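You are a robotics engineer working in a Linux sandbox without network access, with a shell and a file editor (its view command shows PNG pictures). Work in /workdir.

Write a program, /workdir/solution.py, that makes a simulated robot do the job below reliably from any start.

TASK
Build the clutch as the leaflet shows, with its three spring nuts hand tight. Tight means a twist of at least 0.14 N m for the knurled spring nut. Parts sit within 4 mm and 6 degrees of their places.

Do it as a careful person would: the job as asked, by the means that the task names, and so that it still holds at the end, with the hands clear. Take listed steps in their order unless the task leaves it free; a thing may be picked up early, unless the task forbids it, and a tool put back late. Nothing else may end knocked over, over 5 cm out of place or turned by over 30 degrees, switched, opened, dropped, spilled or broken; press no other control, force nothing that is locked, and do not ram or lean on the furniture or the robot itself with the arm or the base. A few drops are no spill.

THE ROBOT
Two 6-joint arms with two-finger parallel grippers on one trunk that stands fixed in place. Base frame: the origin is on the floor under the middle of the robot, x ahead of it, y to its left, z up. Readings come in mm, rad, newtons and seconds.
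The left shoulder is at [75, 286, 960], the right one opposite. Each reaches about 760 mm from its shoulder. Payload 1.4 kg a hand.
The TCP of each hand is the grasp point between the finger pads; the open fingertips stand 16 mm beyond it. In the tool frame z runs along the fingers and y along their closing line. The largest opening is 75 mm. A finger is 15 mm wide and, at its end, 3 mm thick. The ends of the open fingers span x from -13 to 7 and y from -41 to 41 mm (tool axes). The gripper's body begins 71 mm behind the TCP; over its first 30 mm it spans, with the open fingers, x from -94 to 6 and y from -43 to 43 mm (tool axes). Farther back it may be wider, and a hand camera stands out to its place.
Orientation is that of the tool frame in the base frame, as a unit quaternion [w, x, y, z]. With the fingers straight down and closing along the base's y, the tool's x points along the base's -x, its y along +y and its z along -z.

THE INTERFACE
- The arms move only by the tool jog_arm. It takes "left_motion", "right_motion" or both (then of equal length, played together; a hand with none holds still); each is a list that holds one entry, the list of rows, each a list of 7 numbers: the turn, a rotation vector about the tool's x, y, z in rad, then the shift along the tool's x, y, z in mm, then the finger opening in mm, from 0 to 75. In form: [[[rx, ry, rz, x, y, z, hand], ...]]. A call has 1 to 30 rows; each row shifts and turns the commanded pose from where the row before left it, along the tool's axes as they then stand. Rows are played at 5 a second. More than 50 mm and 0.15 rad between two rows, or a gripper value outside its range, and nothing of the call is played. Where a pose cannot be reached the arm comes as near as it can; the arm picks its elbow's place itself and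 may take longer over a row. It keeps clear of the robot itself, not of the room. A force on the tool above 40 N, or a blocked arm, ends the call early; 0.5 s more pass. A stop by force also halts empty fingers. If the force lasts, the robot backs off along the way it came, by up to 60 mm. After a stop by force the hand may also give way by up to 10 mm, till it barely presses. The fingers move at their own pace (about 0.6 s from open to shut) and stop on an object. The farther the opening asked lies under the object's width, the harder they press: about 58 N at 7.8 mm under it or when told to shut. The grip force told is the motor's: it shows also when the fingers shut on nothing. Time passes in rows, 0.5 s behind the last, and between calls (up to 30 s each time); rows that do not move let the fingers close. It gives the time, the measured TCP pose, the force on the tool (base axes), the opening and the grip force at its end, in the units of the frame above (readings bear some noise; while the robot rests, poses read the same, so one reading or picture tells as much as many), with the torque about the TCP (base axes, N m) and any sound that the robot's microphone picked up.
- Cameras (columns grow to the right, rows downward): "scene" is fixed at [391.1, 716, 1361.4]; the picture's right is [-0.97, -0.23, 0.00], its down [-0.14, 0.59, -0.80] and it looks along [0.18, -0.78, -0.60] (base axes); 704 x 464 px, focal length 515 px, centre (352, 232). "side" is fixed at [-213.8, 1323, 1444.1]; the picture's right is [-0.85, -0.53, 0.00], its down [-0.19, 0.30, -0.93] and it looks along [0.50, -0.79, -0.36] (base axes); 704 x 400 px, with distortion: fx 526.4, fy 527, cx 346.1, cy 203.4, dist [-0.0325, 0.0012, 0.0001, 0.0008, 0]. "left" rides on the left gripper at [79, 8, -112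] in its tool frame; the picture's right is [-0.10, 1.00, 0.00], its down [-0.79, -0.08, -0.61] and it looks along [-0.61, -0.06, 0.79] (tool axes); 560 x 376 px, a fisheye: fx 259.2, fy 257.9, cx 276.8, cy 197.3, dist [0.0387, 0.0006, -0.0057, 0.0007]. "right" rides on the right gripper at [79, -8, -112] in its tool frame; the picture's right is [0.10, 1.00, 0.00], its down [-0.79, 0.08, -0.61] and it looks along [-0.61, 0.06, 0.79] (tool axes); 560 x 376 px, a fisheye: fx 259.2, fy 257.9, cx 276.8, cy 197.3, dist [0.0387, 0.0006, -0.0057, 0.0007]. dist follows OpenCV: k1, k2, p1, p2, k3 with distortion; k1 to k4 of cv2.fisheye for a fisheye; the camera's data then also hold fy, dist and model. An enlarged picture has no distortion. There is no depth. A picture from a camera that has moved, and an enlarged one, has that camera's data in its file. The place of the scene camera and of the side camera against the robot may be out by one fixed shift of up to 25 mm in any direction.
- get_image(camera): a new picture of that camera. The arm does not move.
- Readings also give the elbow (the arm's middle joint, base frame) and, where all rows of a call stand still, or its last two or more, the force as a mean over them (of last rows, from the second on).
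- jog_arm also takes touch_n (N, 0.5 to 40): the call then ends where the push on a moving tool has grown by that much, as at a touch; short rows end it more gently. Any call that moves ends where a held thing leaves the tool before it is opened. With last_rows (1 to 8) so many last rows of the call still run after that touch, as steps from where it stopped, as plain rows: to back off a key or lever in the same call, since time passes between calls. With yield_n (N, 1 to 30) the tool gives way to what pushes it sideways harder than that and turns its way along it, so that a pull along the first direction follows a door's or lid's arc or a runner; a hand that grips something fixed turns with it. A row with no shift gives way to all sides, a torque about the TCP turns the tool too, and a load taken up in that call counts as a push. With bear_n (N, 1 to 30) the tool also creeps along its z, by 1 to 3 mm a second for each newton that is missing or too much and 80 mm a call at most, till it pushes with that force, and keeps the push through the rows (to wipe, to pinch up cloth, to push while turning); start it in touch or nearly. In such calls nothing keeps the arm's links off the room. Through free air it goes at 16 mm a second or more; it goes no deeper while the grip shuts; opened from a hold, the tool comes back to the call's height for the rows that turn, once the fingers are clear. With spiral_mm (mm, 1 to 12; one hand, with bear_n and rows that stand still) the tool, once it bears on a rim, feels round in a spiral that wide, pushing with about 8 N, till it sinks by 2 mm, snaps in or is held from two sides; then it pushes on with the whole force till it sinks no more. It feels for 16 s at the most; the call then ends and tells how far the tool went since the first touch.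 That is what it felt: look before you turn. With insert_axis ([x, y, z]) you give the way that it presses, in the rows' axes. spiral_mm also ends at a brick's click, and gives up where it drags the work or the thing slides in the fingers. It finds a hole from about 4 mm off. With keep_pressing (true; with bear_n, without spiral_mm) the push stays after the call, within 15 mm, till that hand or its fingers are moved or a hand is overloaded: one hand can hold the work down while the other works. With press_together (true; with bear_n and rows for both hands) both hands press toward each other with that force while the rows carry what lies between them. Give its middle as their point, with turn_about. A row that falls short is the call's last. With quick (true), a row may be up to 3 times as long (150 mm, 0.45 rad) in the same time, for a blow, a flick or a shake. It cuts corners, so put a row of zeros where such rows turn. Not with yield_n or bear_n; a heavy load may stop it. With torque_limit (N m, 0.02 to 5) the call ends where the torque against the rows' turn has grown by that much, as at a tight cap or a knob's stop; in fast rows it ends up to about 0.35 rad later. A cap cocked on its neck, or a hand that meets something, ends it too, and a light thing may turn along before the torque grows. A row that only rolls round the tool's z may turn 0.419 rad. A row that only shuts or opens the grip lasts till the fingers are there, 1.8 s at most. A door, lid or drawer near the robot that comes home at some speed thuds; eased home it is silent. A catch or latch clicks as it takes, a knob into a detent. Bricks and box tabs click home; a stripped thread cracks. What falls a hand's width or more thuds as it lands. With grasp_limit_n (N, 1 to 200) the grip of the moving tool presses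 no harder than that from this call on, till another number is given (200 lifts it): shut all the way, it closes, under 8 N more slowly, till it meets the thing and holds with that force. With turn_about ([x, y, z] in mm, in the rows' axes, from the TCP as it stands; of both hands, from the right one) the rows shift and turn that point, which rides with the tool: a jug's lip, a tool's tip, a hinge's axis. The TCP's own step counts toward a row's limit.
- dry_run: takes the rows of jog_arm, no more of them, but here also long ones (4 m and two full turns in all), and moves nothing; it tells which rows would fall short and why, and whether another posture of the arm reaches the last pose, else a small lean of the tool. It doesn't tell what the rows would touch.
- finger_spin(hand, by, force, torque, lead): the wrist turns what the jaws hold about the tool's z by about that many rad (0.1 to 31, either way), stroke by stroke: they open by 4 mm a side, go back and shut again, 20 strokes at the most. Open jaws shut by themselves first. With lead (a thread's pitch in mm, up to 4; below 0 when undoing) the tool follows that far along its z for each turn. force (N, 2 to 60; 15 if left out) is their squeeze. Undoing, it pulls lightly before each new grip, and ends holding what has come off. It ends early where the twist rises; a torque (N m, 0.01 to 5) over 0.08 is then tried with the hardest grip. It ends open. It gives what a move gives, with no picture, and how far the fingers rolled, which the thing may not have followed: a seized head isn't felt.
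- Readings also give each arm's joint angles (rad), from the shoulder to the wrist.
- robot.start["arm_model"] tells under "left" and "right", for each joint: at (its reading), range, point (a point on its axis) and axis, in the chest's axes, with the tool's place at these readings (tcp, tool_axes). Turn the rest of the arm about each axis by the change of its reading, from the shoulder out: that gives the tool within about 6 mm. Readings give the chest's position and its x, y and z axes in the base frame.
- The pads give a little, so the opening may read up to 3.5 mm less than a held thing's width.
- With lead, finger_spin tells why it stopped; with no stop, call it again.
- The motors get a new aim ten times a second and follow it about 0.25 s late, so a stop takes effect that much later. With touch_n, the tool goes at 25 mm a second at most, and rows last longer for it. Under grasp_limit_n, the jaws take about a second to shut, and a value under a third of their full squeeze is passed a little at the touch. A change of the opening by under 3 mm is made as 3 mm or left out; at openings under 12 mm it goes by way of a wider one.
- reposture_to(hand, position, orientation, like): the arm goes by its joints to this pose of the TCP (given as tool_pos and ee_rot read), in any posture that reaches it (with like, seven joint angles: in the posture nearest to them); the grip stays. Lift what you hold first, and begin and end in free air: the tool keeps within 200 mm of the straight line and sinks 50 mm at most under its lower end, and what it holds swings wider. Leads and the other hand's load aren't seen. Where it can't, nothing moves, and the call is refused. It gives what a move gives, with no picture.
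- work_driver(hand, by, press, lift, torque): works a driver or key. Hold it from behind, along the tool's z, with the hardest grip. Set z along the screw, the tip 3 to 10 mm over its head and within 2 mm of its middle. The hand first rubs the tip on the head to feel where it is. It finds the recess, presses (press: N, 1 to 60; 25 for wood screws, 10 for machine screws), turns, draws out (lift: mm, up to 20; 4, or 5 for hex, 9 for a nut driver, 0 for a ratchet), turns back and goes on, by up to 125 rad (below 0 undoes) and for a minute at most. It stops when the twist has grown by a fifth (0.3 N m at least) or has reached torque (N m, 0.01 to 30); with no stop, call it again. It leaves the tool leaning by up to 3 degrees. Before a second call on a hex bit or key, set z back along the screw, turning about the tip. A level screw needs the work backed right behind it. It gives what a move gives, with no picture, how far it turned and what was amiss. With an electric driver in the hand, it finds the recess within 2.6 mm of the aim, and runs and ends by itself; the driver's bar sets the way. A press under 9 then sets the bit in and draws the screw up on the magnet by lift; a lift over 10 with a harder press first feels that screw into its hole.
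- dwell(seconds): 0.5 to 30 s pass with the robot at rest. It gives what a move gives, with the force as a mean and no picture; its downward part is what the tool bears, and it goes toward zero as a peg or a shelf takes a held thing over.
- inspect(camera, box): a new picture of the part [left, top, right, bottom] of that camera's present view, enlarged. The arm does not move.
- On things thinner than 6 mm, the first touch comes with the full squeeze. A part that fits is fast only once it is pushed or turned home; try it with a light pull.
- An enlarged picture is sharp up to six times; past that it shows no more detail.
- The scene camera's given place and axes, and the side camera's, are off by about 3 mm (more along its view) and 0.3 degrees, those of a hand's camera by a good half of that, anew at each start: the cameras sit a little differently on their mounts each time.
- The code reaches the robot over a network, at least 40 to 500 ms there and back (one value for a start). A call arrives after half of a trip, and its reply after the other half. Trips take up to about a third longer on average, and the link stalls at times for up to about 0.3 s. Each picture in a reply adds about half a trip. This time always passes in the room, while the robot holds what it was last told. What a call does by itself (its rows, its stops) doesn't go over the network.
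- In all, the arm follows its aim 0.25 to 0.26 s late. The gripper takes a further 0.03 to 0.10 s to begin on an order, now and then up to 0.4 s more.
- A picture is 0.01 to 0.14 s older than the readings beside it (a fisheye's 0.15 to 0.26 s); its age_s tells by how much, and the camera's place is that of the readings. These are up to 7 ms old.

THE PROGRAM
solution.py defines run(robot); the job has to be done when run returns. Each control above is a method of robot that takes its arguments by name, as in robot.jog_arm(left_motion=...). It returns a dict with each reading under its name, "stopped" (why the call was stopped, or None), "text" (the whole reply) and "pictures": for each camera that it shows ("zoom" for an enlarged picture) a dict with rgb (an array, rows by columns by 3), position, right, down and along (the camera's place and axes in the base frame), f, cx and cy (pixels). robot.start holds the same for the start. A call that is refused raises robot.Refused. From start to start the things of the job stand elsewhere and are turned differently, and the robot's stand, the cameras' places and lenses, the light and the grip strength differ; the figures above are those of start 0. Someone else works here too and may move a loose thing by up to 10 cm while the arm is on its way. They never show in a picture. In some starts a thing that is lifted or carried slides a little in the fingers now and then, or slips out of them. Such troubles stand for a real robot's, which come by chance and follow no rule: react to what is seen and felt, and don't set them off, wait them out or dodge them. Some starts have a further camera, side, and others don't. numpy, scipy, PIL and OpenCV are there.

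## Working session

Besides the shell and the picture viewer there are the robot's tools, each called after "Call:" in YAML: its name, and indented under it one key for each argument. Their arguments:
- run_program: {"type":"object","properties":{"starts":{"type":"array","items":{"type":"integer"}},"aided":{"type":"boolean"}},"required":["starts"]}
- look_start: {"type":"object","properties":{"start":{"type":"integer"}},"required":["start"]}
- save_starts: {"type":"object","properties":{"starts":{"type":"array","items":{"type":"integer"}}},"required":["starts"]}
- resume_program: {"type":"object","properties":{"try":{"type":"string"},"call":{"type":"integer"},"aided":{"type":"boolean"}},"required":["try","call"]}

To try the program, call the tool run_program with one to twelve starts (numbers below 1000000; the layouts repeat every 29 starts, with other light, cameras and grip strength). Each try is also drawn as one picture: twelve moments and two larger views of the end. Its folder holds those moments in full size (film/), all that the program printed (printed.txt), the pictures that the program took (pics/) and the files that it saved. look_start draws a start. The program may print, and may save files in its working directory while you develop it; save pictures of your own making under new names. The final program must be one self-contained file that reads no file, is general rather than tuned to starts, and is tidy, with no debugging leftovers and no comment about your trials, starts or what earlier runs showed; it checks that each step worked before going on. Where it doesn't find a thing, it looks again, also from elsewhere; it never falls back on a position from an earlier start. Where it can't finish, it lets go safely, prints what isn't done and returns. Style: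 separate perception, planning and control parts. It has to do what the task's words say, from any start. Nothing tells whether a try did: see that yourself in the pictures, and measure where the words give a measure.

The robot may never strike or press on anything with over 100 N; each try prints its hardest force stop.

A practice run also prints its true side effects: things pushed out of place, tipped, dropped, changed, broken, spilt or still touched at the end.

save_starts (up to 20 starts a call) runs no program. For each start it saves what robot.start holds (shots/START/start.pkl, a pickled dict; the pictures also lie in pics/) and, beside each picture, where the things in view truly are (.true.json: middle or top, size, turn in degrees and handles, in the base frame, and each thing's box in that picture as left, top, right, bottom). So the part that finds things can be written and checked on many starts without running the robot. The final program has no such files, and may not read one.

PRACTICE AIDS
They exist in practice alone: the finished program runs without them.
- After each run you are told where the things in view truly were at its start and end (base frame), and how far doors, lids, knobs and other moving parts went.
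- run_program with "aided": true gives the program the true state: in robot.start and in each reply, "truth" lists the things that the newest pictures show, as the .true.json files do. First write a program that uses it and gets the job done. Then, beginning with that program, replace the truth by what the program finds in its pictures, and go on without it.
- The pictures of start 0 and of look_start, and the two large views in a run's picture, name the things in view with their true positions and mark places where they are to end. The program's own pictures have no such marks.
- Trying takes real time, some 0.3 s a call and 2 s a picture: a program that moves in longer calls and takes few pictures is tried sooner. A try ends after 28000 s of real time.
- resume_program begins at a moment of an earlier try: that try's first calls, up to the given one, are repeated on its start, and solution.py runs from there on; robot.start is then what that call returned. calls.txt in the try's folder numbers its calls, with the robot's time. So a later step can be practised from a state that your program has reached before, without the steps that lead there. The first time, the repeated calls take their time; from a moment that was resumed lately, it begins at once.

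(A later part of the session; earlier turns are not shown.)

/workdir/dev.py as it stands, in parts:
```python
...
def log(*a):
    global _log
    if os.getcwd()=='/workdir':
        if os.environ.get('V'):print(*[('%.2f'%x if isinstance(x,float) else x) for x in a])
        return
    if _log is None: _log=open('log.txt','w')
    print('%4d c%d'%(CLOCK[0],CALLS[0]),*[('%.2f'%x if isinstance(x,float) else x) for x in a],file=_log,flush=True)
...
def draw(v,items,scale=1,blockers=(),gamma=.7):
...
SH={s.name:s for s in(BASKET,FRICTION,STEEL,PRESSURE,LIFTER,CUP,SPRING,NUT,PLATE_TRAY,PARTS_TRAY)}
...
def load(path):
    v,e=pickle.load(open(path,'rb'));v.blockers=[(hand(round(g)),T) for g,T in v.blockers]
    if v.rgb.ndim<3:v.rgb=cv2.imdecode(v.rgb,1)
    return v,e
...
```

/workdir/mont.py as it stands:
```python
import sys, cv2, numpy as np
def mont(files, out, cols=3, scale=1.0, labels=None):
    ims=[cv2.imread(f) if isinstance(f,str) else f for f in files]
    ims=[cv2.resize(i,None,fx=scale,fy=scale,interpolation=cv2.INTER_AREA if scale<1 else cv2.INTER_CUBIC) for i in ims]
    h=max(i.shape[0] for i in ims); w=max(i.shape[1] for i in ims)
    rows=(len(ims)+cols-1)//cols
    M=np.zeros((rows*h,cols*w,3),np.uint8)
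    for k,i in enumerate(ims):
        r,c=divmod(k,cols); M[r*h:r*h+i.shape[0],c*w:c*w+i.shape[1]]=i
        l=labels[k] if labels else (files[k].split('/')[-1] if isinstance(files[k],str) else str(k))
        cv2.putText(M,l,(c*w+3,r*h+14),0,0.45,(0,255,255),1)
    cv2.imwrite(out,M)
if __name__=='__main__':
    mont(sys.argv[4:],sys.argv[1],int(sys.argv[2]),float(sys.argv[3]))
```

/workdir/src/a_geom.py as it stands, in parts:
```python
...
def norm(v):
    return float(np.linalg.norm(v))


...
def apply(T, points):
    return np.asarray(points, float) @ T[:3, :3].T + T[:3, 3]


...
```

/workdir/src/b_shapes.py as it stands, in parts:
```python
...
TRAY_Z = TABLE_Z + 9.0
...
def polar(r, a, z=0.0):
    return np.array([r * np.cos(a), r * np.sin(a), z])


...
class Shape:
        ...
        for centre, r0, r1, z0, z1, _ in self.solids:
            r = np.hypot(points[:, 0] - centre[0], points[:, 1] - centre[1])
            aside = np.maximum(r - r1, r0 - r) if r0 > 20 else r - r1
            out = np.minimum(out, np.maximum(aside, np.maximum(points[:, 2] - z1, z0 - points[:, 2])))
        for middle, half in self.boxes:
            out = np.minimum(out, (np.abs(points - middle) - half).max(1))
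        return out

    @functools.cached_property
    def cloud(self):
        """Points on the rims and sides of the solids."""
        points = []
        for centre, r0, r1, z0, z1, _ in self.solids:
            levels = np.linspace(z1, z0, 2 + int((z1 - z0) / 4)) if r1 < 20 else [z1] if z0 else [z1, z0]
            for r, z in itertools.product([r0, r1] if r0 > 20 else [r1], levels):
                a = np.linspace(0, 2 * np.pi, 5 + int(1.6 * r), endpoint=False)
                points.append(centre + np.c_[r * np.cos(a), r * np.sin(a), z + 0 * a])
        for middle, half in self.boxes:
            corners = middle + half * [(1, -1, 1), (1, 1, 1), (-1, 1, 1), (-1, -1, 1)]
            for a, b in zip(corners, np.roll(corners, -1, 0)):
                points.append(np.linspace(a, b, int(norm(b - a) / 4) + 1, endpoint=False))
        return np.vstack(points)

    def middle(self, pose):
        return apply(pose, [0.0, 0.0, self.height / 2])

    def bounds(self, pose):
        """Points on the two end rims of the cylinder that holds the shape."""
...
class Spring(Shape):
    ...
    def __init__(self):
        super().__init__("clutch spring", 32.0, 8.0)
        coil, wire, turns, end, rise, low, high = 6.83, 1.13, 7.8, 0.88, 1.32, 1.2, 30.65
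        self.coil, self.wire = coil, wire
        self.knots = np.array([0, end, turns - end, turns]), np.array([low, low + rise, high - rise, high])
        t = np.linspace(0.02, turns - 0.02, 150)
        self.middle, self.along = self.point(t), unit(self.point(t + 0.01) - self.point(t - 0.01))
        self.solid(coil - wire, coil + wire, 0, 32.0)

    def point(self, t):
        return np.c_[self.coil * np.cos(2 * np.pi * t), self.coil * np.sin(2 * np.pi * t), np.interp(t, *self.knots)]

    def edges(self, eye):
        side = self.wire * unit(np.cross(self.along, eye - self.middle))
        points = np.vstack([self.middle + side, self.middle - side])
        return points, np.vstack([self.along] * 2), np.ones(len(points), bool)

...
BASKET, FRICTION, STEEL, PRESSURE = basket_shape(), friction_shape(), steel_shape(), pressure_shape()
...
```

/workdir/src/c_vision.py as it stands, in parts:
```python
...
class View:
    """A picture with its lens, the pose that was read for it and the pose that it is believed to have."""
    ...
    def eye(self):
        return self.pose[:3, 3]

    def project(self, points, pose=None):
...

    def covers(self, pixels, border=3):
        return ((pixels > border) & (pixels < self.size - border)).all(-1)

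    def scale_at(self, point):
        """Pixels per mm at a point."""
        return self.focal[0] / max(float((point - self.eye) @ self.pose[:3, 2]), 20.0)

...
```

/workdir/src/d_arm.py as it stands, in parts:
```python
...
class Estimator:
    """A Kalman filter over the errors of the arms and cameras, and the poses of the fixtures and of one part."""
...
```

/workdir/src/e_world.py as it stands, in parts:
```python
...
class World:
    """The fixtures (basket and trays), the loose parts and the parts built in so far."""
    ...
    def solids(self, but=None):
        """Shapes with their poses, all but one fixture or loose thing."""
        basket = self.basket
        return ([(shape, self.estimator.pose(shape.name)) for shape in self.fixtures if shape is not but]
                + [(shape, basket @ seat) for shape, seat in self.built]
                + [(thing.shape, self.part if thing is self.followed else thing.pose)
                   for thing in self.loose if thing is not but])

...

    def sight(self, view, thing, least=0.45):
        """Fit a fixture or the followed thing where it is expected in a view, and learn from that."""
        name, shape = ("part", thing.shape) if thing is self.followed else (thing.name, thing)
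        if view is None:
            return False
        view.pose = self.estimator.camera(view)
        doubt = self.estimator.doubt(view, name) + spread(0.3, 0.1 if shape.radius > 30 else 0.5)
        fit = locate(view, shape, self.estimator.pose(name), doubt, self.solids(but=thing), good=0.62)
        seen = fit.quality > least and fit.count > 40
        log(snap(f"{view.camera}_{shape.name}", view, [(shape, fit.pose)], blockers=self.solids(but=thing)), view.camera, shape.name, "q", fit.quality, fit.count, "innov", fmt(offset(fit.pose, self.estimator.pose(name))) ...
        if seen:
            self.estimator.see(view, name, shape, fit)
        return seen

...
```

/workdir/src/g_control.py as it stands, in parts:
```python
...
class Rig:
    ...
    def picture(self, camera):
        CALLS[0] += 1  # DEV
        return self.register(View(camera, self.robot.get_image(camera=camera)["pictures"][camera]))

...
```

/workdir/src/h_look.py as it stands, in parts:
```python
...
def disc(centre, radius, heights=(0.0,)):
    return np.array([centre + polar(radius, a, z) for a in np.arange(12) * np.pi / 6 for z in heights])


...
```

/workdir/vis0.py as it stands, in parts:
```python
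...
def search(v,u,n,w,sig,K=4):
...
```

```bash
cd /workdir && cat runs/020_*/log.txt | cut -c1-190
```

```text
   0 c0 mount left 0.82 [ 0.2 -0.8  4. ] [ 0.  0. -0.]
   0 c1 mount left 0.84 [ 0.3 -0.8  3.7] [ 0.1 -0.  -0. ]
   0 c1 mount right 0.80 [ 1.1  0.1 -0.1] [-0.  0.  0.]
   0 c2 mount right 0.82 [ 1.1 -0.  -1. ] [-0.1  0.   0. ]
   0 c4 #1 discover scene clutch basket q 0.72 1026 [612.3 -66.6 742.6] tilt 0.0 yaw -94.7
   0 c4 basket err [  8.5 -14.7   0. ] [0.  0.  0.3]
   6 c5 travel left lag [-0.4  1.1 -0.6] [ 0.5  0.1 -0. ] r 250
  10 c6 travel left lag [-1.2  1.   2.5] [-0.1 -0.2  0. ] r 543
  10 c7 #2 left clutch basket q 0.68 1020 innov [-1.5  2.4 11.2] [-1.6 -1.9  0.9] sur 2 
  12 c8 travel left lag [0.6 2.3 2.4] [-0.2  0.2 -0.2] r 576
  12 c9 #3 left clutch basket q 0.67 933 innov [-0.6 -0.1  1.2] [ 0.1 -0.1  0.1] sur 1 
  15 c10 travel left lag [-0.2 -0.7  1.9] [-0.1 -0.2  0.2] r 582
  15 c11 #4 left clutch basket q 0.72 920 innov [-0.4  1.3 -0.6] [0.1 0.1 0.1] sur 0 
  15 c11 basket err [-3.2 -6.6  0. ] [-0.   0.   0.2]
  20 c12 travel left lag [ 0.2  0.4 -0.6] [-0.2  0.2  0.1] r 376
  20 c13 #5 discover left plate tray q 0.68 549 [575.2 200.3 740. ] tilt 0.3 yaw 0.5
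  20 c14 #6 left plate tray q 0.69 558 innov [-0.   0.   0.1] [0.1 0.  0. ] sur 0 
  27 c15 travel left lag [ 0.8 -0.2 -0.8] [ 0.2  0.3 -0.2] r 253
  27 c15 tray [575.8 199.  740. ] tilt 0.0 yaw 0.5 [-24.9 257.7   0. ] [0.  0.  0.5]
  30 c16 travel right lag [-1.4 -1.   1.4] [-0.1  0.2 -0.1] r 496
  30 c17 #7 right clutch basket q 0.68 1061 innov [ 6.5 10.8 -1. ] [-0.1 -0.7  1.9] sur 1 
  33 c18 travel right lag [-0.3  0.2  1.9] [ 0.1 -0.1 -0.3] r 537
  33 c19 #8 right clutch basket q 0.72 954 innov [-0.1 -1.6  1.6] [-0.1  0.2 -0.1] sur 2 
  37 c20 travel right lag [-0.3 -0.8 -1.7] [-0.2  0.2  0.2] r 553
  37 c21 #9 right clutch basket q 0.70 991 innov [-0.3 -0.7  1.1] [-0.2 -0.  -0.1] sur 1 
  37 c21 basket err [-0.8 -4.2 -0. ] [-0.   0.   0.3]
  41 c22 travel right lag [ 1.1  1.  -2.3] [-0.3  0.   0.1] r 398
  41 c23 #10 discover right parts tray q 0.62 587 [ 591.  -320.5  738.8] tilt 0.0 yaw -0.0
  47 c24 travel right lag [0.3 1.  0.5] [-0.3 -0.1  0.2] r 401
  47 c25 #11 right parts tray q 0.76 72 innov [ 0.2  1.3 -1. ] [ 0.   0.1 -0.2] sur 1 
  47 c26 #12 right parts tray q 0.84 75 innov [ 0.   0.2 -0.3] [ 0.2  0.1 -0. ] sur 0 
  47 c27 #13 right parts tray q 0.72 96 innov [0.1 0.3 0.6] [ 0.2 -0.   0. ] sur 1 
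  49 c28 travel right lag [-1.  -0.9  0.1] [-0.5 -0.3  0.1] r 436
  49 c29 #14 right parts tray q 0.55 112 innov [-0.3  2.2  0.4] [ 0.  -0.1  0.4] sur 3 
  49 c30 #15 right parts tray q 0.64 82 innov [ 0.2 -0.3  0.6] [-0.1 -0.1  0.1] sur 3 
  49 c31 #16 right parts tray q 0.68 135 innov [ 0.2 -0.  -0.4] [-0.2  0.1 -0. ] sur 2 
  56 c32 travel right lag [-1.3 -0.5  1.8] [ 0.5  0.  -0.2] r 571
  56 c33 #17 right parts tray q 0.50 133 innov [ 1.2 -0.8  0.2] [-0.1 -0.1  0. ] sur 0 
  56 c34 #18 right parts tray q 0.41 133 innov [0.2 0.1 0.2] [-0.1 -0.   0.1] sur 2 UNSEEN
  56 c35 #19 right parts tray q 0.66 134 innov [ 0.2 -0.  -0.2] [-0.2 -0.   0. ] sur 1 
  56 c35 tray [ 592.1 -319.3  740. ] tilt 0.0 yaw -0.1 [ -10.8 -263.4   -0. ] [-0.  -0.  -0.1]
  56 c35 cpu 6.94
   0 c0 mount left 0.85 [ 0.5 -0.7  1.1] [0. 0. 0.]
   0 c1 mount left 0.84 [ 0.6 -0.7  0.6] [ 0.1 -0.  -0. ]
   0 c1 mount right 0.79 [-1.2 -0.5  1.8] [-0.  0.  0.]
   0 c2 mount right 0.82 [-1.2 -0.5  1.4] [-0.  0.  0.]
   0 c4 #1 discover scene clutch basket q 0.72 1066 [664.8  24.8 741.7] tilt 0.1 yaw -81.7
   0 c4 basket err [  0.6 -19.    0. ] [-0.   0.   0.3]
   5 c5 travel left lag [-0.6 -0.7 -3.3] [-0.2  0.4 -0.1] r 249
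   7 c6 travel right lag [-2.3  0.4 -1.2] [ 0.1  0.5 -0.1] r 248
  10 c7 travel left lag [-2.2  0.3  0.9] [ 0.1  0.  -0. ] r 544
  10 c8 #2 left clutch basket q 0.69 1022 innov [ 7.8 11.8  9.7] [-1.1 -1.9  1.1] sur 2 
  13 c9 travel left lag [-0.1  1.1  1. ] [-0.1  0.  -0.1] r 583
  13 c10 #3 left clutch basket q 0.71 929 innov [-0.1 -0.5  1.3] [-0.1 -0.3  0.1] sur 1 
  16 c11 travel left lag [-2.1  0.5 -2.7] [0.3 0.1 0.2] r 583
  16 c12 #4 left clutch basket q 0.72 924 innov [-0.3  2.  -0.2] [0.1 0.1 0.1] sur 1 
  16 c12 basket err [-4.4 -6.1 -0. ] [-0.   0.   0.2]
  19 c13 travel left lag [ 0.7  1.2 -2.2] [ 0.  -0.  -0.3] r 462
  19 c14 #5 discover left plate tray q 0.69 536 [593.2 303.1 739. ] tilt 0.3 yaw 1.3
  19 c15 #6 left plate tray q 0.70 571 innov [ 0.3 -0.  -0.4] [ 0.1 -0.  -0. ] sur 0 
  24 c16 travel left lag [0.5 1.2 0.4] [-0.  -0.2 -0. ] r 257
  24 c16 tray [592.8 302.2 740. ] tilt 0.0 yaw 1.3 [-67.7 262.6  -0. ] [ 0.  -0.   1.3]
  28 c17 travel right lag [-1.4 -2.4  4.3] [ 0.2 -0.4 -0.3] r 568
  28 c18 #7 right clutch basket q 0.72 1019 innov [20.2 24.9 25. ] [ 1.8 -4.4  1.1] sur 2 
  30 c19 travel right lag [-0.3  1.3  2.9] [ 0.3 -0.1 -0.1] r 621
  30 c20 #8 right clutch basket q 0.74 925 innov [ 7.  -6.6  0.7] [ 0.1 -0.2 -0.6] sur 16 
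  33 c21 travel right lag [-0.6 -1.2 -5.6] [-0.5  0.6  0.2] r 604
  33 c22 #9 right clutch basket q 0.72 928 innov [-3.5  1.3  1.8] [-0.2 -0.2  0.1] sur 10 
  33 c22 basket err [-6.4  0.5  0. ] [-0.   0.   0.1]
  36 c23 travel right lag [ 1.5 -0.8 -1.2] [-0.3 -0.2 -0.2] r 471
  36 c24 #10 discover right parts tray q 0.64 512 [ 586.7 -218.7  737.1] tilt 0.2 yaw 0.0
  42 c25 travel right lag [0.6 0.4 3.6] [-0.2 -0.5  0.5] r 419
  42 c26 #11 right parts tray q 0.77 103 innov [-3.9 -2.4 -4.7] [-0.3  0.2  0.2] sur 4 
  42 c27 #12 right parts tray q 0.81 85 innov [ 0.  -0.1  0.3] [ 0.2 -0.1  0. ] sur 0 
  42 c28 #13 right parts tray q 0.72 112 innov [ 0.   0.1 -0.2] [ 0.   0.1 -0. ] sur 0 
  45 c29 travel right lag [0.3 0.3 3.8] [ 0.  -0.4  0.2] r 444
  45 c30 #14 right parts tray q 0.75 96 innov [ 0.6  0.1 -0.3] [0.  0.2 0.1] sur 1 
  45 c31 #15 right parts tray q 0.72 81 innov [ 0.3 -0.1  0.1] [0.  0.  0.2] sur 2 
  45 c32 #16 right parts tray q 0.68 158 innov [ 0.2 -0.1 -0.2] [-0.2  0.  -0. ] sur 1 
  52 c33 travel right lag [ 0.1 -0.6  4. ] [ 0.1 -0.1 -0.1] r 580
  52 c34 #17 right parts tray q 0.70 125 innov [-0.4  2.6 -0.7] [0.1 0.1 0.3] sur 3 
  52 c35 #18 right parts tray q 0.45 95 innov [-0.7 -0.1  0.1] [-0.  -0.1 -0.1] sur 2 UNSEEN
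  52 c36 #19 right parts tray q 0.67 137 innov [-0.5 -0.1 -0.4] [-0.3  0.  -0. ] sur 5 
  52 c36 tray [ 584.9 -215.7  740. ] tilt 0.0 yaw 0.2 [ -73.2 -259.4   -0. ] [-0.  -0.   0.2]
  52 c36 cpu 6.37
```

```bash
cd /workdir && python3 mont.py tmp/m.png 3 0.7 runs/020_start4/dbg/01[1-9]*.jpg
```

```text
(no output)
```

View /workdir/tmp/m.png

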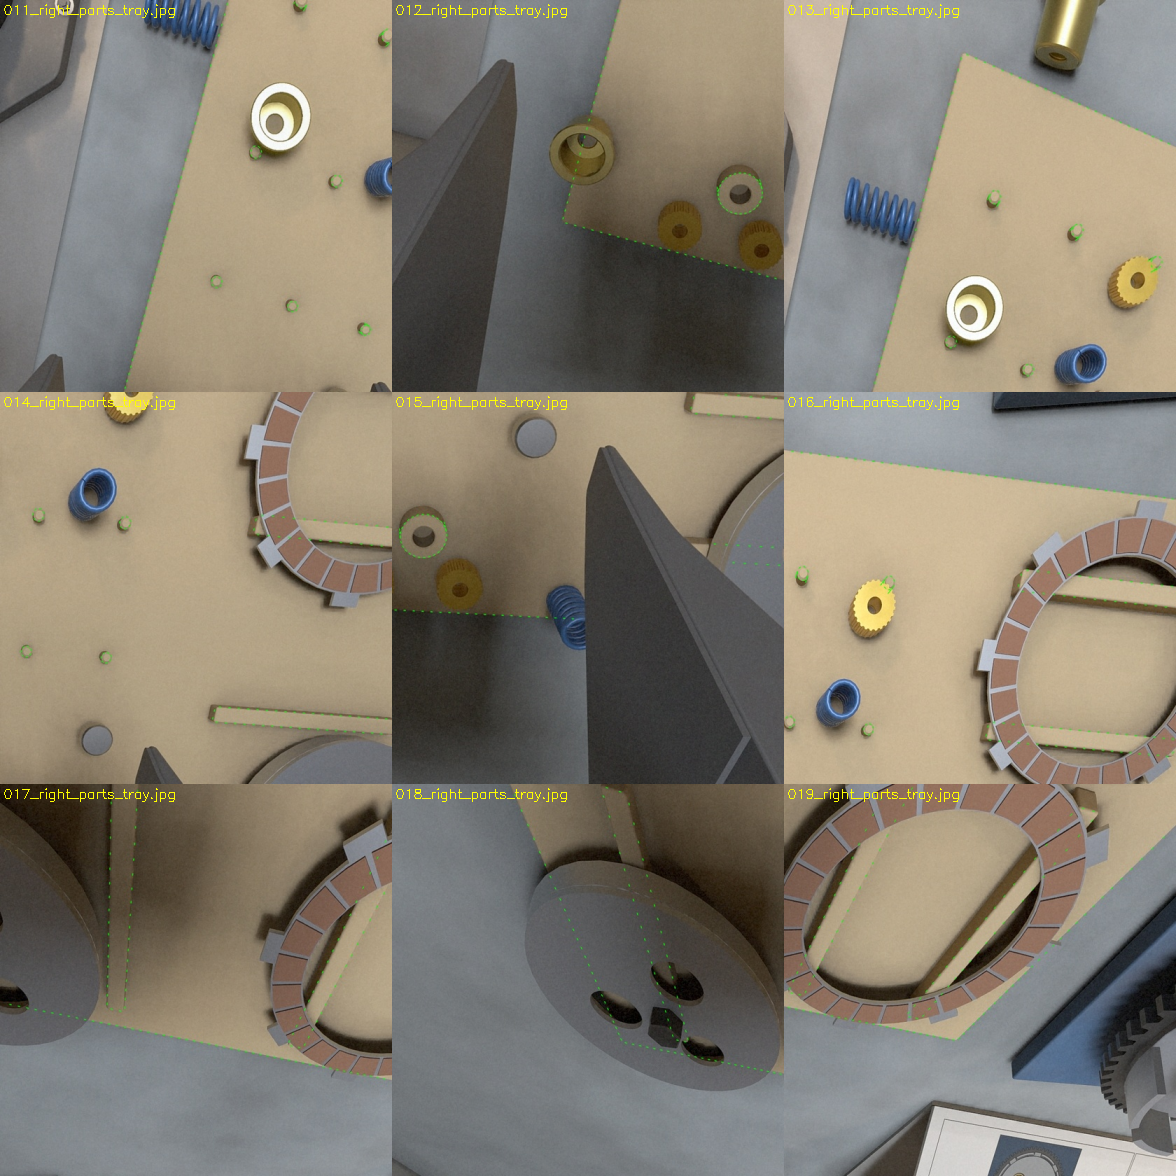

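```bash
cd /workdir && cat >> src/e_world.py <<'E'


def silhouette(view, points):
    """The convex outline of some points as a mask of the view."""
    mask = np.zeros(view.rgb.shape[:2], np.uint8)
    ahead = points[(points - view.eye) @ view.pose[:3, 2] > 5]
    if len(ahead) > 2:
        cv2.fillConvexPoly(mask, cv2.convexHull(np.clip(view.project(ahead), -9999, 9999).astype(np.int32)), 1)
    return mask > 0


def grown(mask, pixels):
    return cv2.distanceTransform((~mask).astype(np.uint8), cv2.DIST_L2, 3) <= pixels


def colours(view):
    """Brightness, redness and blueness on a logarithmic scale."""
    r, g, b = np.moveaxis(np.log(cv2.GaussianBlur(view.rgb.astype(np.float32), (0, 0), 1.2) + 6), -1, 0)
    return np.dstack([g, r - g, b - g])


def contrast(view, world):
    """How each pixel's colour departs from the bare bench or tray around it; zero on what is known."""
    scale = view.scale_at(view.ground(view.size / 2, TRAY_Z))
    known = np.zeros(view.rgb.shape[:2], bool)
    for shape, pose in view.blockers:
        for piece in shape.corners[:6]:
            known |= silhouette(view, apply(pose, piece))
    boards = np.zeros_like(known)
    for shape, pose in world.solids():
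        pieces = [silhouette(view, apply(pose, piece)) for piece in shape.pieces]
        if isinstance(shape, Tray):
            boards |= pieces.pop(0)
        known |= np.any(pieces, 0)
    known = grown(known, 2.0 * scale)
    bench = silhouette(view, world.bench())
    colour, best = colours(view), np.full(view.rgb.shape, 9.0, np.float32)
    for ground, reach in ((boards, grown(boards, 3 * scale)), (bench & ~boards, ~grown(~bench, 1) & grown(~boards, 3 * scale))):
        bare = ground & ~known & ~grown(~ground, 2 * scale)
        if bare.sum() > 500:
            away = colour - np.median(colour[bare], 0)
            for width, limit in ((30.0, 0.25), (10.0, 0.12)):
                weight = (bare & (np.linalg.norm(away[..., 1:], axis=2) < limit)).astype(np.float32)[..., None]
                total = cv2.GaussianBlur(cv2.resize(np.dstack([away * weight, weight]), None, None, 0.2, 0.2, cv2.INTER_AREA),
                                         (0, 0), 0.2 * width * scale)
                away -= cv2.resize(total[..., :3] / (total[..., 3:] + 0.01), tuple(view.size))
            closer = reach & (strength(away) < strength(best))
            best[closer] = away[closer]
    best[known | (best[..., 0] == 9.0)] = 0.0
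    return best


def strength(departure):
    return np.linalg.norm(departure * np.float32([0.25, 1.3, 1.0]), axis=-1)
E
python3 - <<'E'
p='/workdir/src/c_vision.py';s=open(p).read()
s=s.replace('''    def covers(self''','''    def ground(self, pixel, height):
        """The point at a height that shows at a pixel of an enlarged picture."""
        ray = self.pose[:3, :3] @ np.r_[(pixel - self.centre) / self.focal, 1.0]
        return self.eye + ray * (height - self.eye[2]) / min(ray[2], -0.05)

    def covers(self''')
open(p,'w').write(s)
p='/workdir/src/b_shapes.py';s=open(p).read()
s=s.replace('''    def middle(self, pose):''','''    @functools.cached_property
    def pieces(self):
        """Sets of points whose convex hulls make up the boxes and solids."""
        pieces = [middle + half * list(itertools.product((-1, 1), repeat=3)) for middle, half in self.boxes]
        angles = np.arange(25) * np.pi / 12
        for centre, r0, r1, z0, z1, _ in self.solids:
            hollow = r0 > 20
            for span in zip(angles, angles[1:]) if hollow else [angles]:
                pieces.append(centre + [polar(r, a, z) for r in (r0 * hollow, r1) for a in span for z in (z0, z1)])
        return pieces

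    def middle(self, pose):''')
s=s.replace("self.middle, self.along = self.point(t)","self.line_points, self.along = self.point(t)").replace("eye - self.middle))","eye - self.line_points))").replace("[self.middle + side, self.middle - side]","[self.line_points + side, self.line_points - side]").replace("line_points","core")
open(p,'w').write(s)
p='/workdir/src/e_world.py';s=open(p).read()
s=s.replace('''    def sight(self, view, thing''','''    def bench(self):
        """The corners of the part of the bench top that the job has to itself."""
        trays = [self.estimator.pose(shape.name) for shape in self.fixtures if shape is not BASKET]
        return np.vstack([apply(pose, list(itertools.product((-190, 175), (-260, 260), [0]))) for pose in trays])

    def sight(self, view, thing''')
open(p,'w').write(s)
E
cat > tmp/fake.py <<'E'
import sys; sys.path.insert(0,'/workdir'); sys.path.insert(0,'/workdir/src')
from e_world import *
class FE:
    def __init__(s,solids): s.p=dict(solids)
    def pose(s,n): return s.p[n]
    def camera(s,v): return v.pose
def fake(solids):
    w=World(FE(solids));w.fixtures=[SH[n] for n,_ in solids if n in Estimator.THINGS];return w
E
cat > tmp/t.py <<'E'
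from fake import *
ims=[]
for r in('020_start0','020_start4'):
    v,_=load(f'runs/{r}/views/tray_right.pkl');_,e=load(f'runs/{r}/views/tile00.pkl');w=fake(e['solids'])
    t=time.time();c=contrast(v,w);print(time.time()-t)
    ims+=[draw(v,w.solids(),gamma=1),np.clip(128+c*[60,250,160],0,255).astype(np.uint8)[...,[2,0,1]],cv2.cvtColor(np.clip(strength(c)*500,0,255).astype(np.uint8),8)]
from mont import mont
mont(ims,'tmp/m.png',3,.85)
E
python3 tmp/t.py
```

```text
0.1328270435333252
0.10626530647277832
```

View /workdir/tmp/m.png

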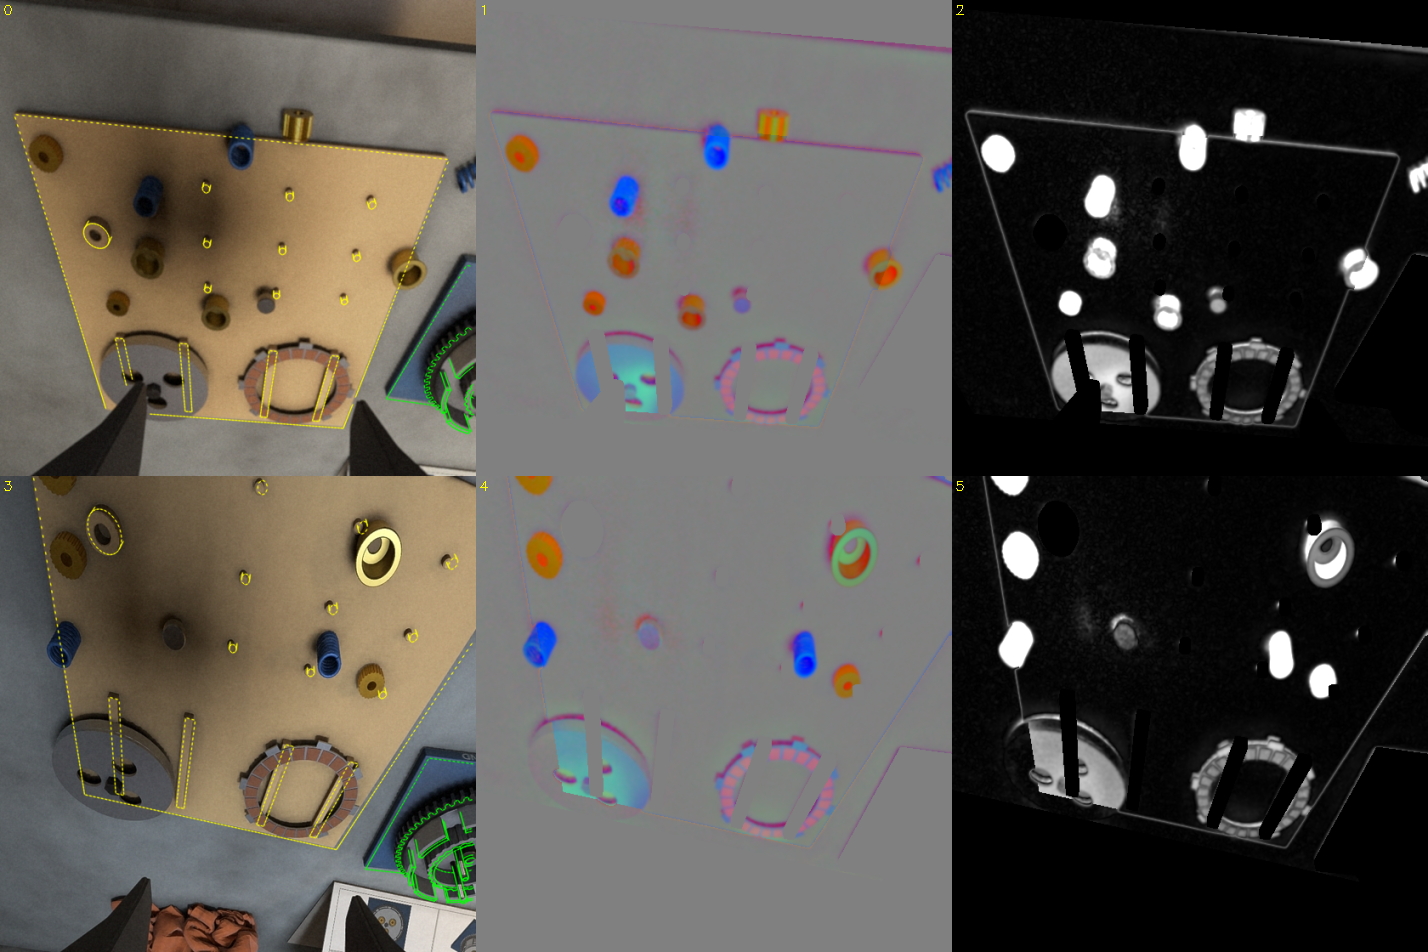

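```bash
cd /workdir && grep inspect runs/020_start4/calls.txt | tail -10 | cut -c1-120; cat > tmp/t.py <<'E'
from fake import *
import re,ast
d=pickle.load(open('shots/4/start.pkl','rb'));L=View('right',d['pictures']['right']);print(L.focal,L.centre)
boxes=[ast.literal_eval(re.search(r'\[.*?\]',l).group()) for l in open('runs/020_start4/calls.txt') if 'inspect' in l][-10:]
for n,b in zip(['tray_right']+[f'tile{i}{j}' for i in range(3) for j in range(3)],boxes):
    v,_=load(f'runs/020_start4/views/{n}.pkl');b=np.array(b)
    P=np.array([np.r_[(np.array(p)-v.centre)/v.focal,1] for p in((280,280),(0,280),(560,280),(280,0),(280,560))])
    u=L.project(P,np.eye(4))
    print(b,(b[:2]+b[2:])/2,b[2:]-b[:2],'centre',u[0],'x',u[1:3,0],'y',u[3:,1],'S*f',560/v.focal[0]*L.focal[0])
E
python3 tmp/t.py
```

```text
24 37.1 s inspect
26 43.1 s inspect
27 43.5 s inspect
28 43.8 s inspect
30 45.8 s inspect
31 46.2 s inspect
32 46.5 s inspect
34 52.5 s inspect
35 52.8 s inspect
36 53.2 s inspect
[259.2 257.9] [276.8 197.3]Traceback (most recent call last):
  File "/workdir/tmp/t.py", line 4, in <module>
    boxes=[ast.literal_eval(re.search(r'\[.*?\]',l).group()) for l in open('runs/020_start4/calls.txt') if 'inspect' in l][-10:]
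                            ^^^^^^^^^^^^^^^^^^^^^^^^^^^^^
AttributeError: 'NoneType' object has no attribute 'group'
```

```bash
cd /workdir && cat > tmp/t.py <<'E'
from fake import *
from h_look import disc
np.set_printoptions(precision=0)
d=pickle.load(open('shots/4/start.pkl','rb'));L=View('right',d['pictures']['right'])
for i,x in enumerate((-135,0,135)):
  for j,y in enumerate((0,-135,135)):
    v,e=load(f'runs/020_start4/views/tile{i}{j}.pkl');T=dict(e['solids'])['parts tray']
    px=L.project(disc(apply(T,[x,y,9]),85),e['before']);b=np.r_[np.maximum(px.min(0),0),np.minimum(px.max(0),L.size)]
    P=np.array([np.r_[(np.array(p)-v.centre)/v.focal,1] for p in((280,280),(0,280),(560,280),(280,0),(280,560))])
    u=L.project(P,np.eye(4))
    print(b,(b[:2]+b[2:])/2,b[2:]-b[:2],'centre',u[0],'x',u[1:3,0],'y',u[3:,1],'S*f %.0f'%(560/v.focal[0]*L.focal[0]),v.size)
E
python3 tmp/t.py
```

```text
[197.  30. 338. 168.] [268.  99.] [141. 138.] centre [267.  91.] x [189. 346.] y [ 27. 170.] S*f 170 [560 560]
[173. 142. 298. 256.] [235. 199.] [125. 114.] centre [234. 200.] x [172. 300.] y [135. 264.] S*f 133 [560 560]
[227.   0. 367.  65.] [297.  33.] [140.  65.] centre [302.  27.] x [225. 375.] y [-23.  95.] S*f 178 [560 560]
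[280.  40. 416. 182.] [348. 111.] [137. 142.] centre [360. 100.] x [276. 432.] y [ 31. 184.] S*f 183 [560 560]
[271. 154. 395. 271.] [333. 213.] [124. 116.] centre [338. 215.] x [271. 399.] y [148. 279.] S*f 137 [560 560]
[289.   0. 428.  70.] [359.  35.] [138.  70.] centre [371.  26.] x [289. 440.] y [-27. 100.] S*f 200 [560 560]
[200.   3. 353. 102.] [277.  52.] [153. 100.] centre [274.  45.] x [190. 357.] y [-14. 124.] S*f 193 [560 560]
[ 89.   0. 233.  91.] [161.  46.] [144.  91.] centre [141.  32.] x [ 71. 235.] y [-31. 122.] S*f 245 [560 560]
[318.  38. 449. 120.] [384.  79.] [131.  82.] centre [392.  71.] x [313. 457.] y [  9. 149.] S*f 188 [560 560]
```

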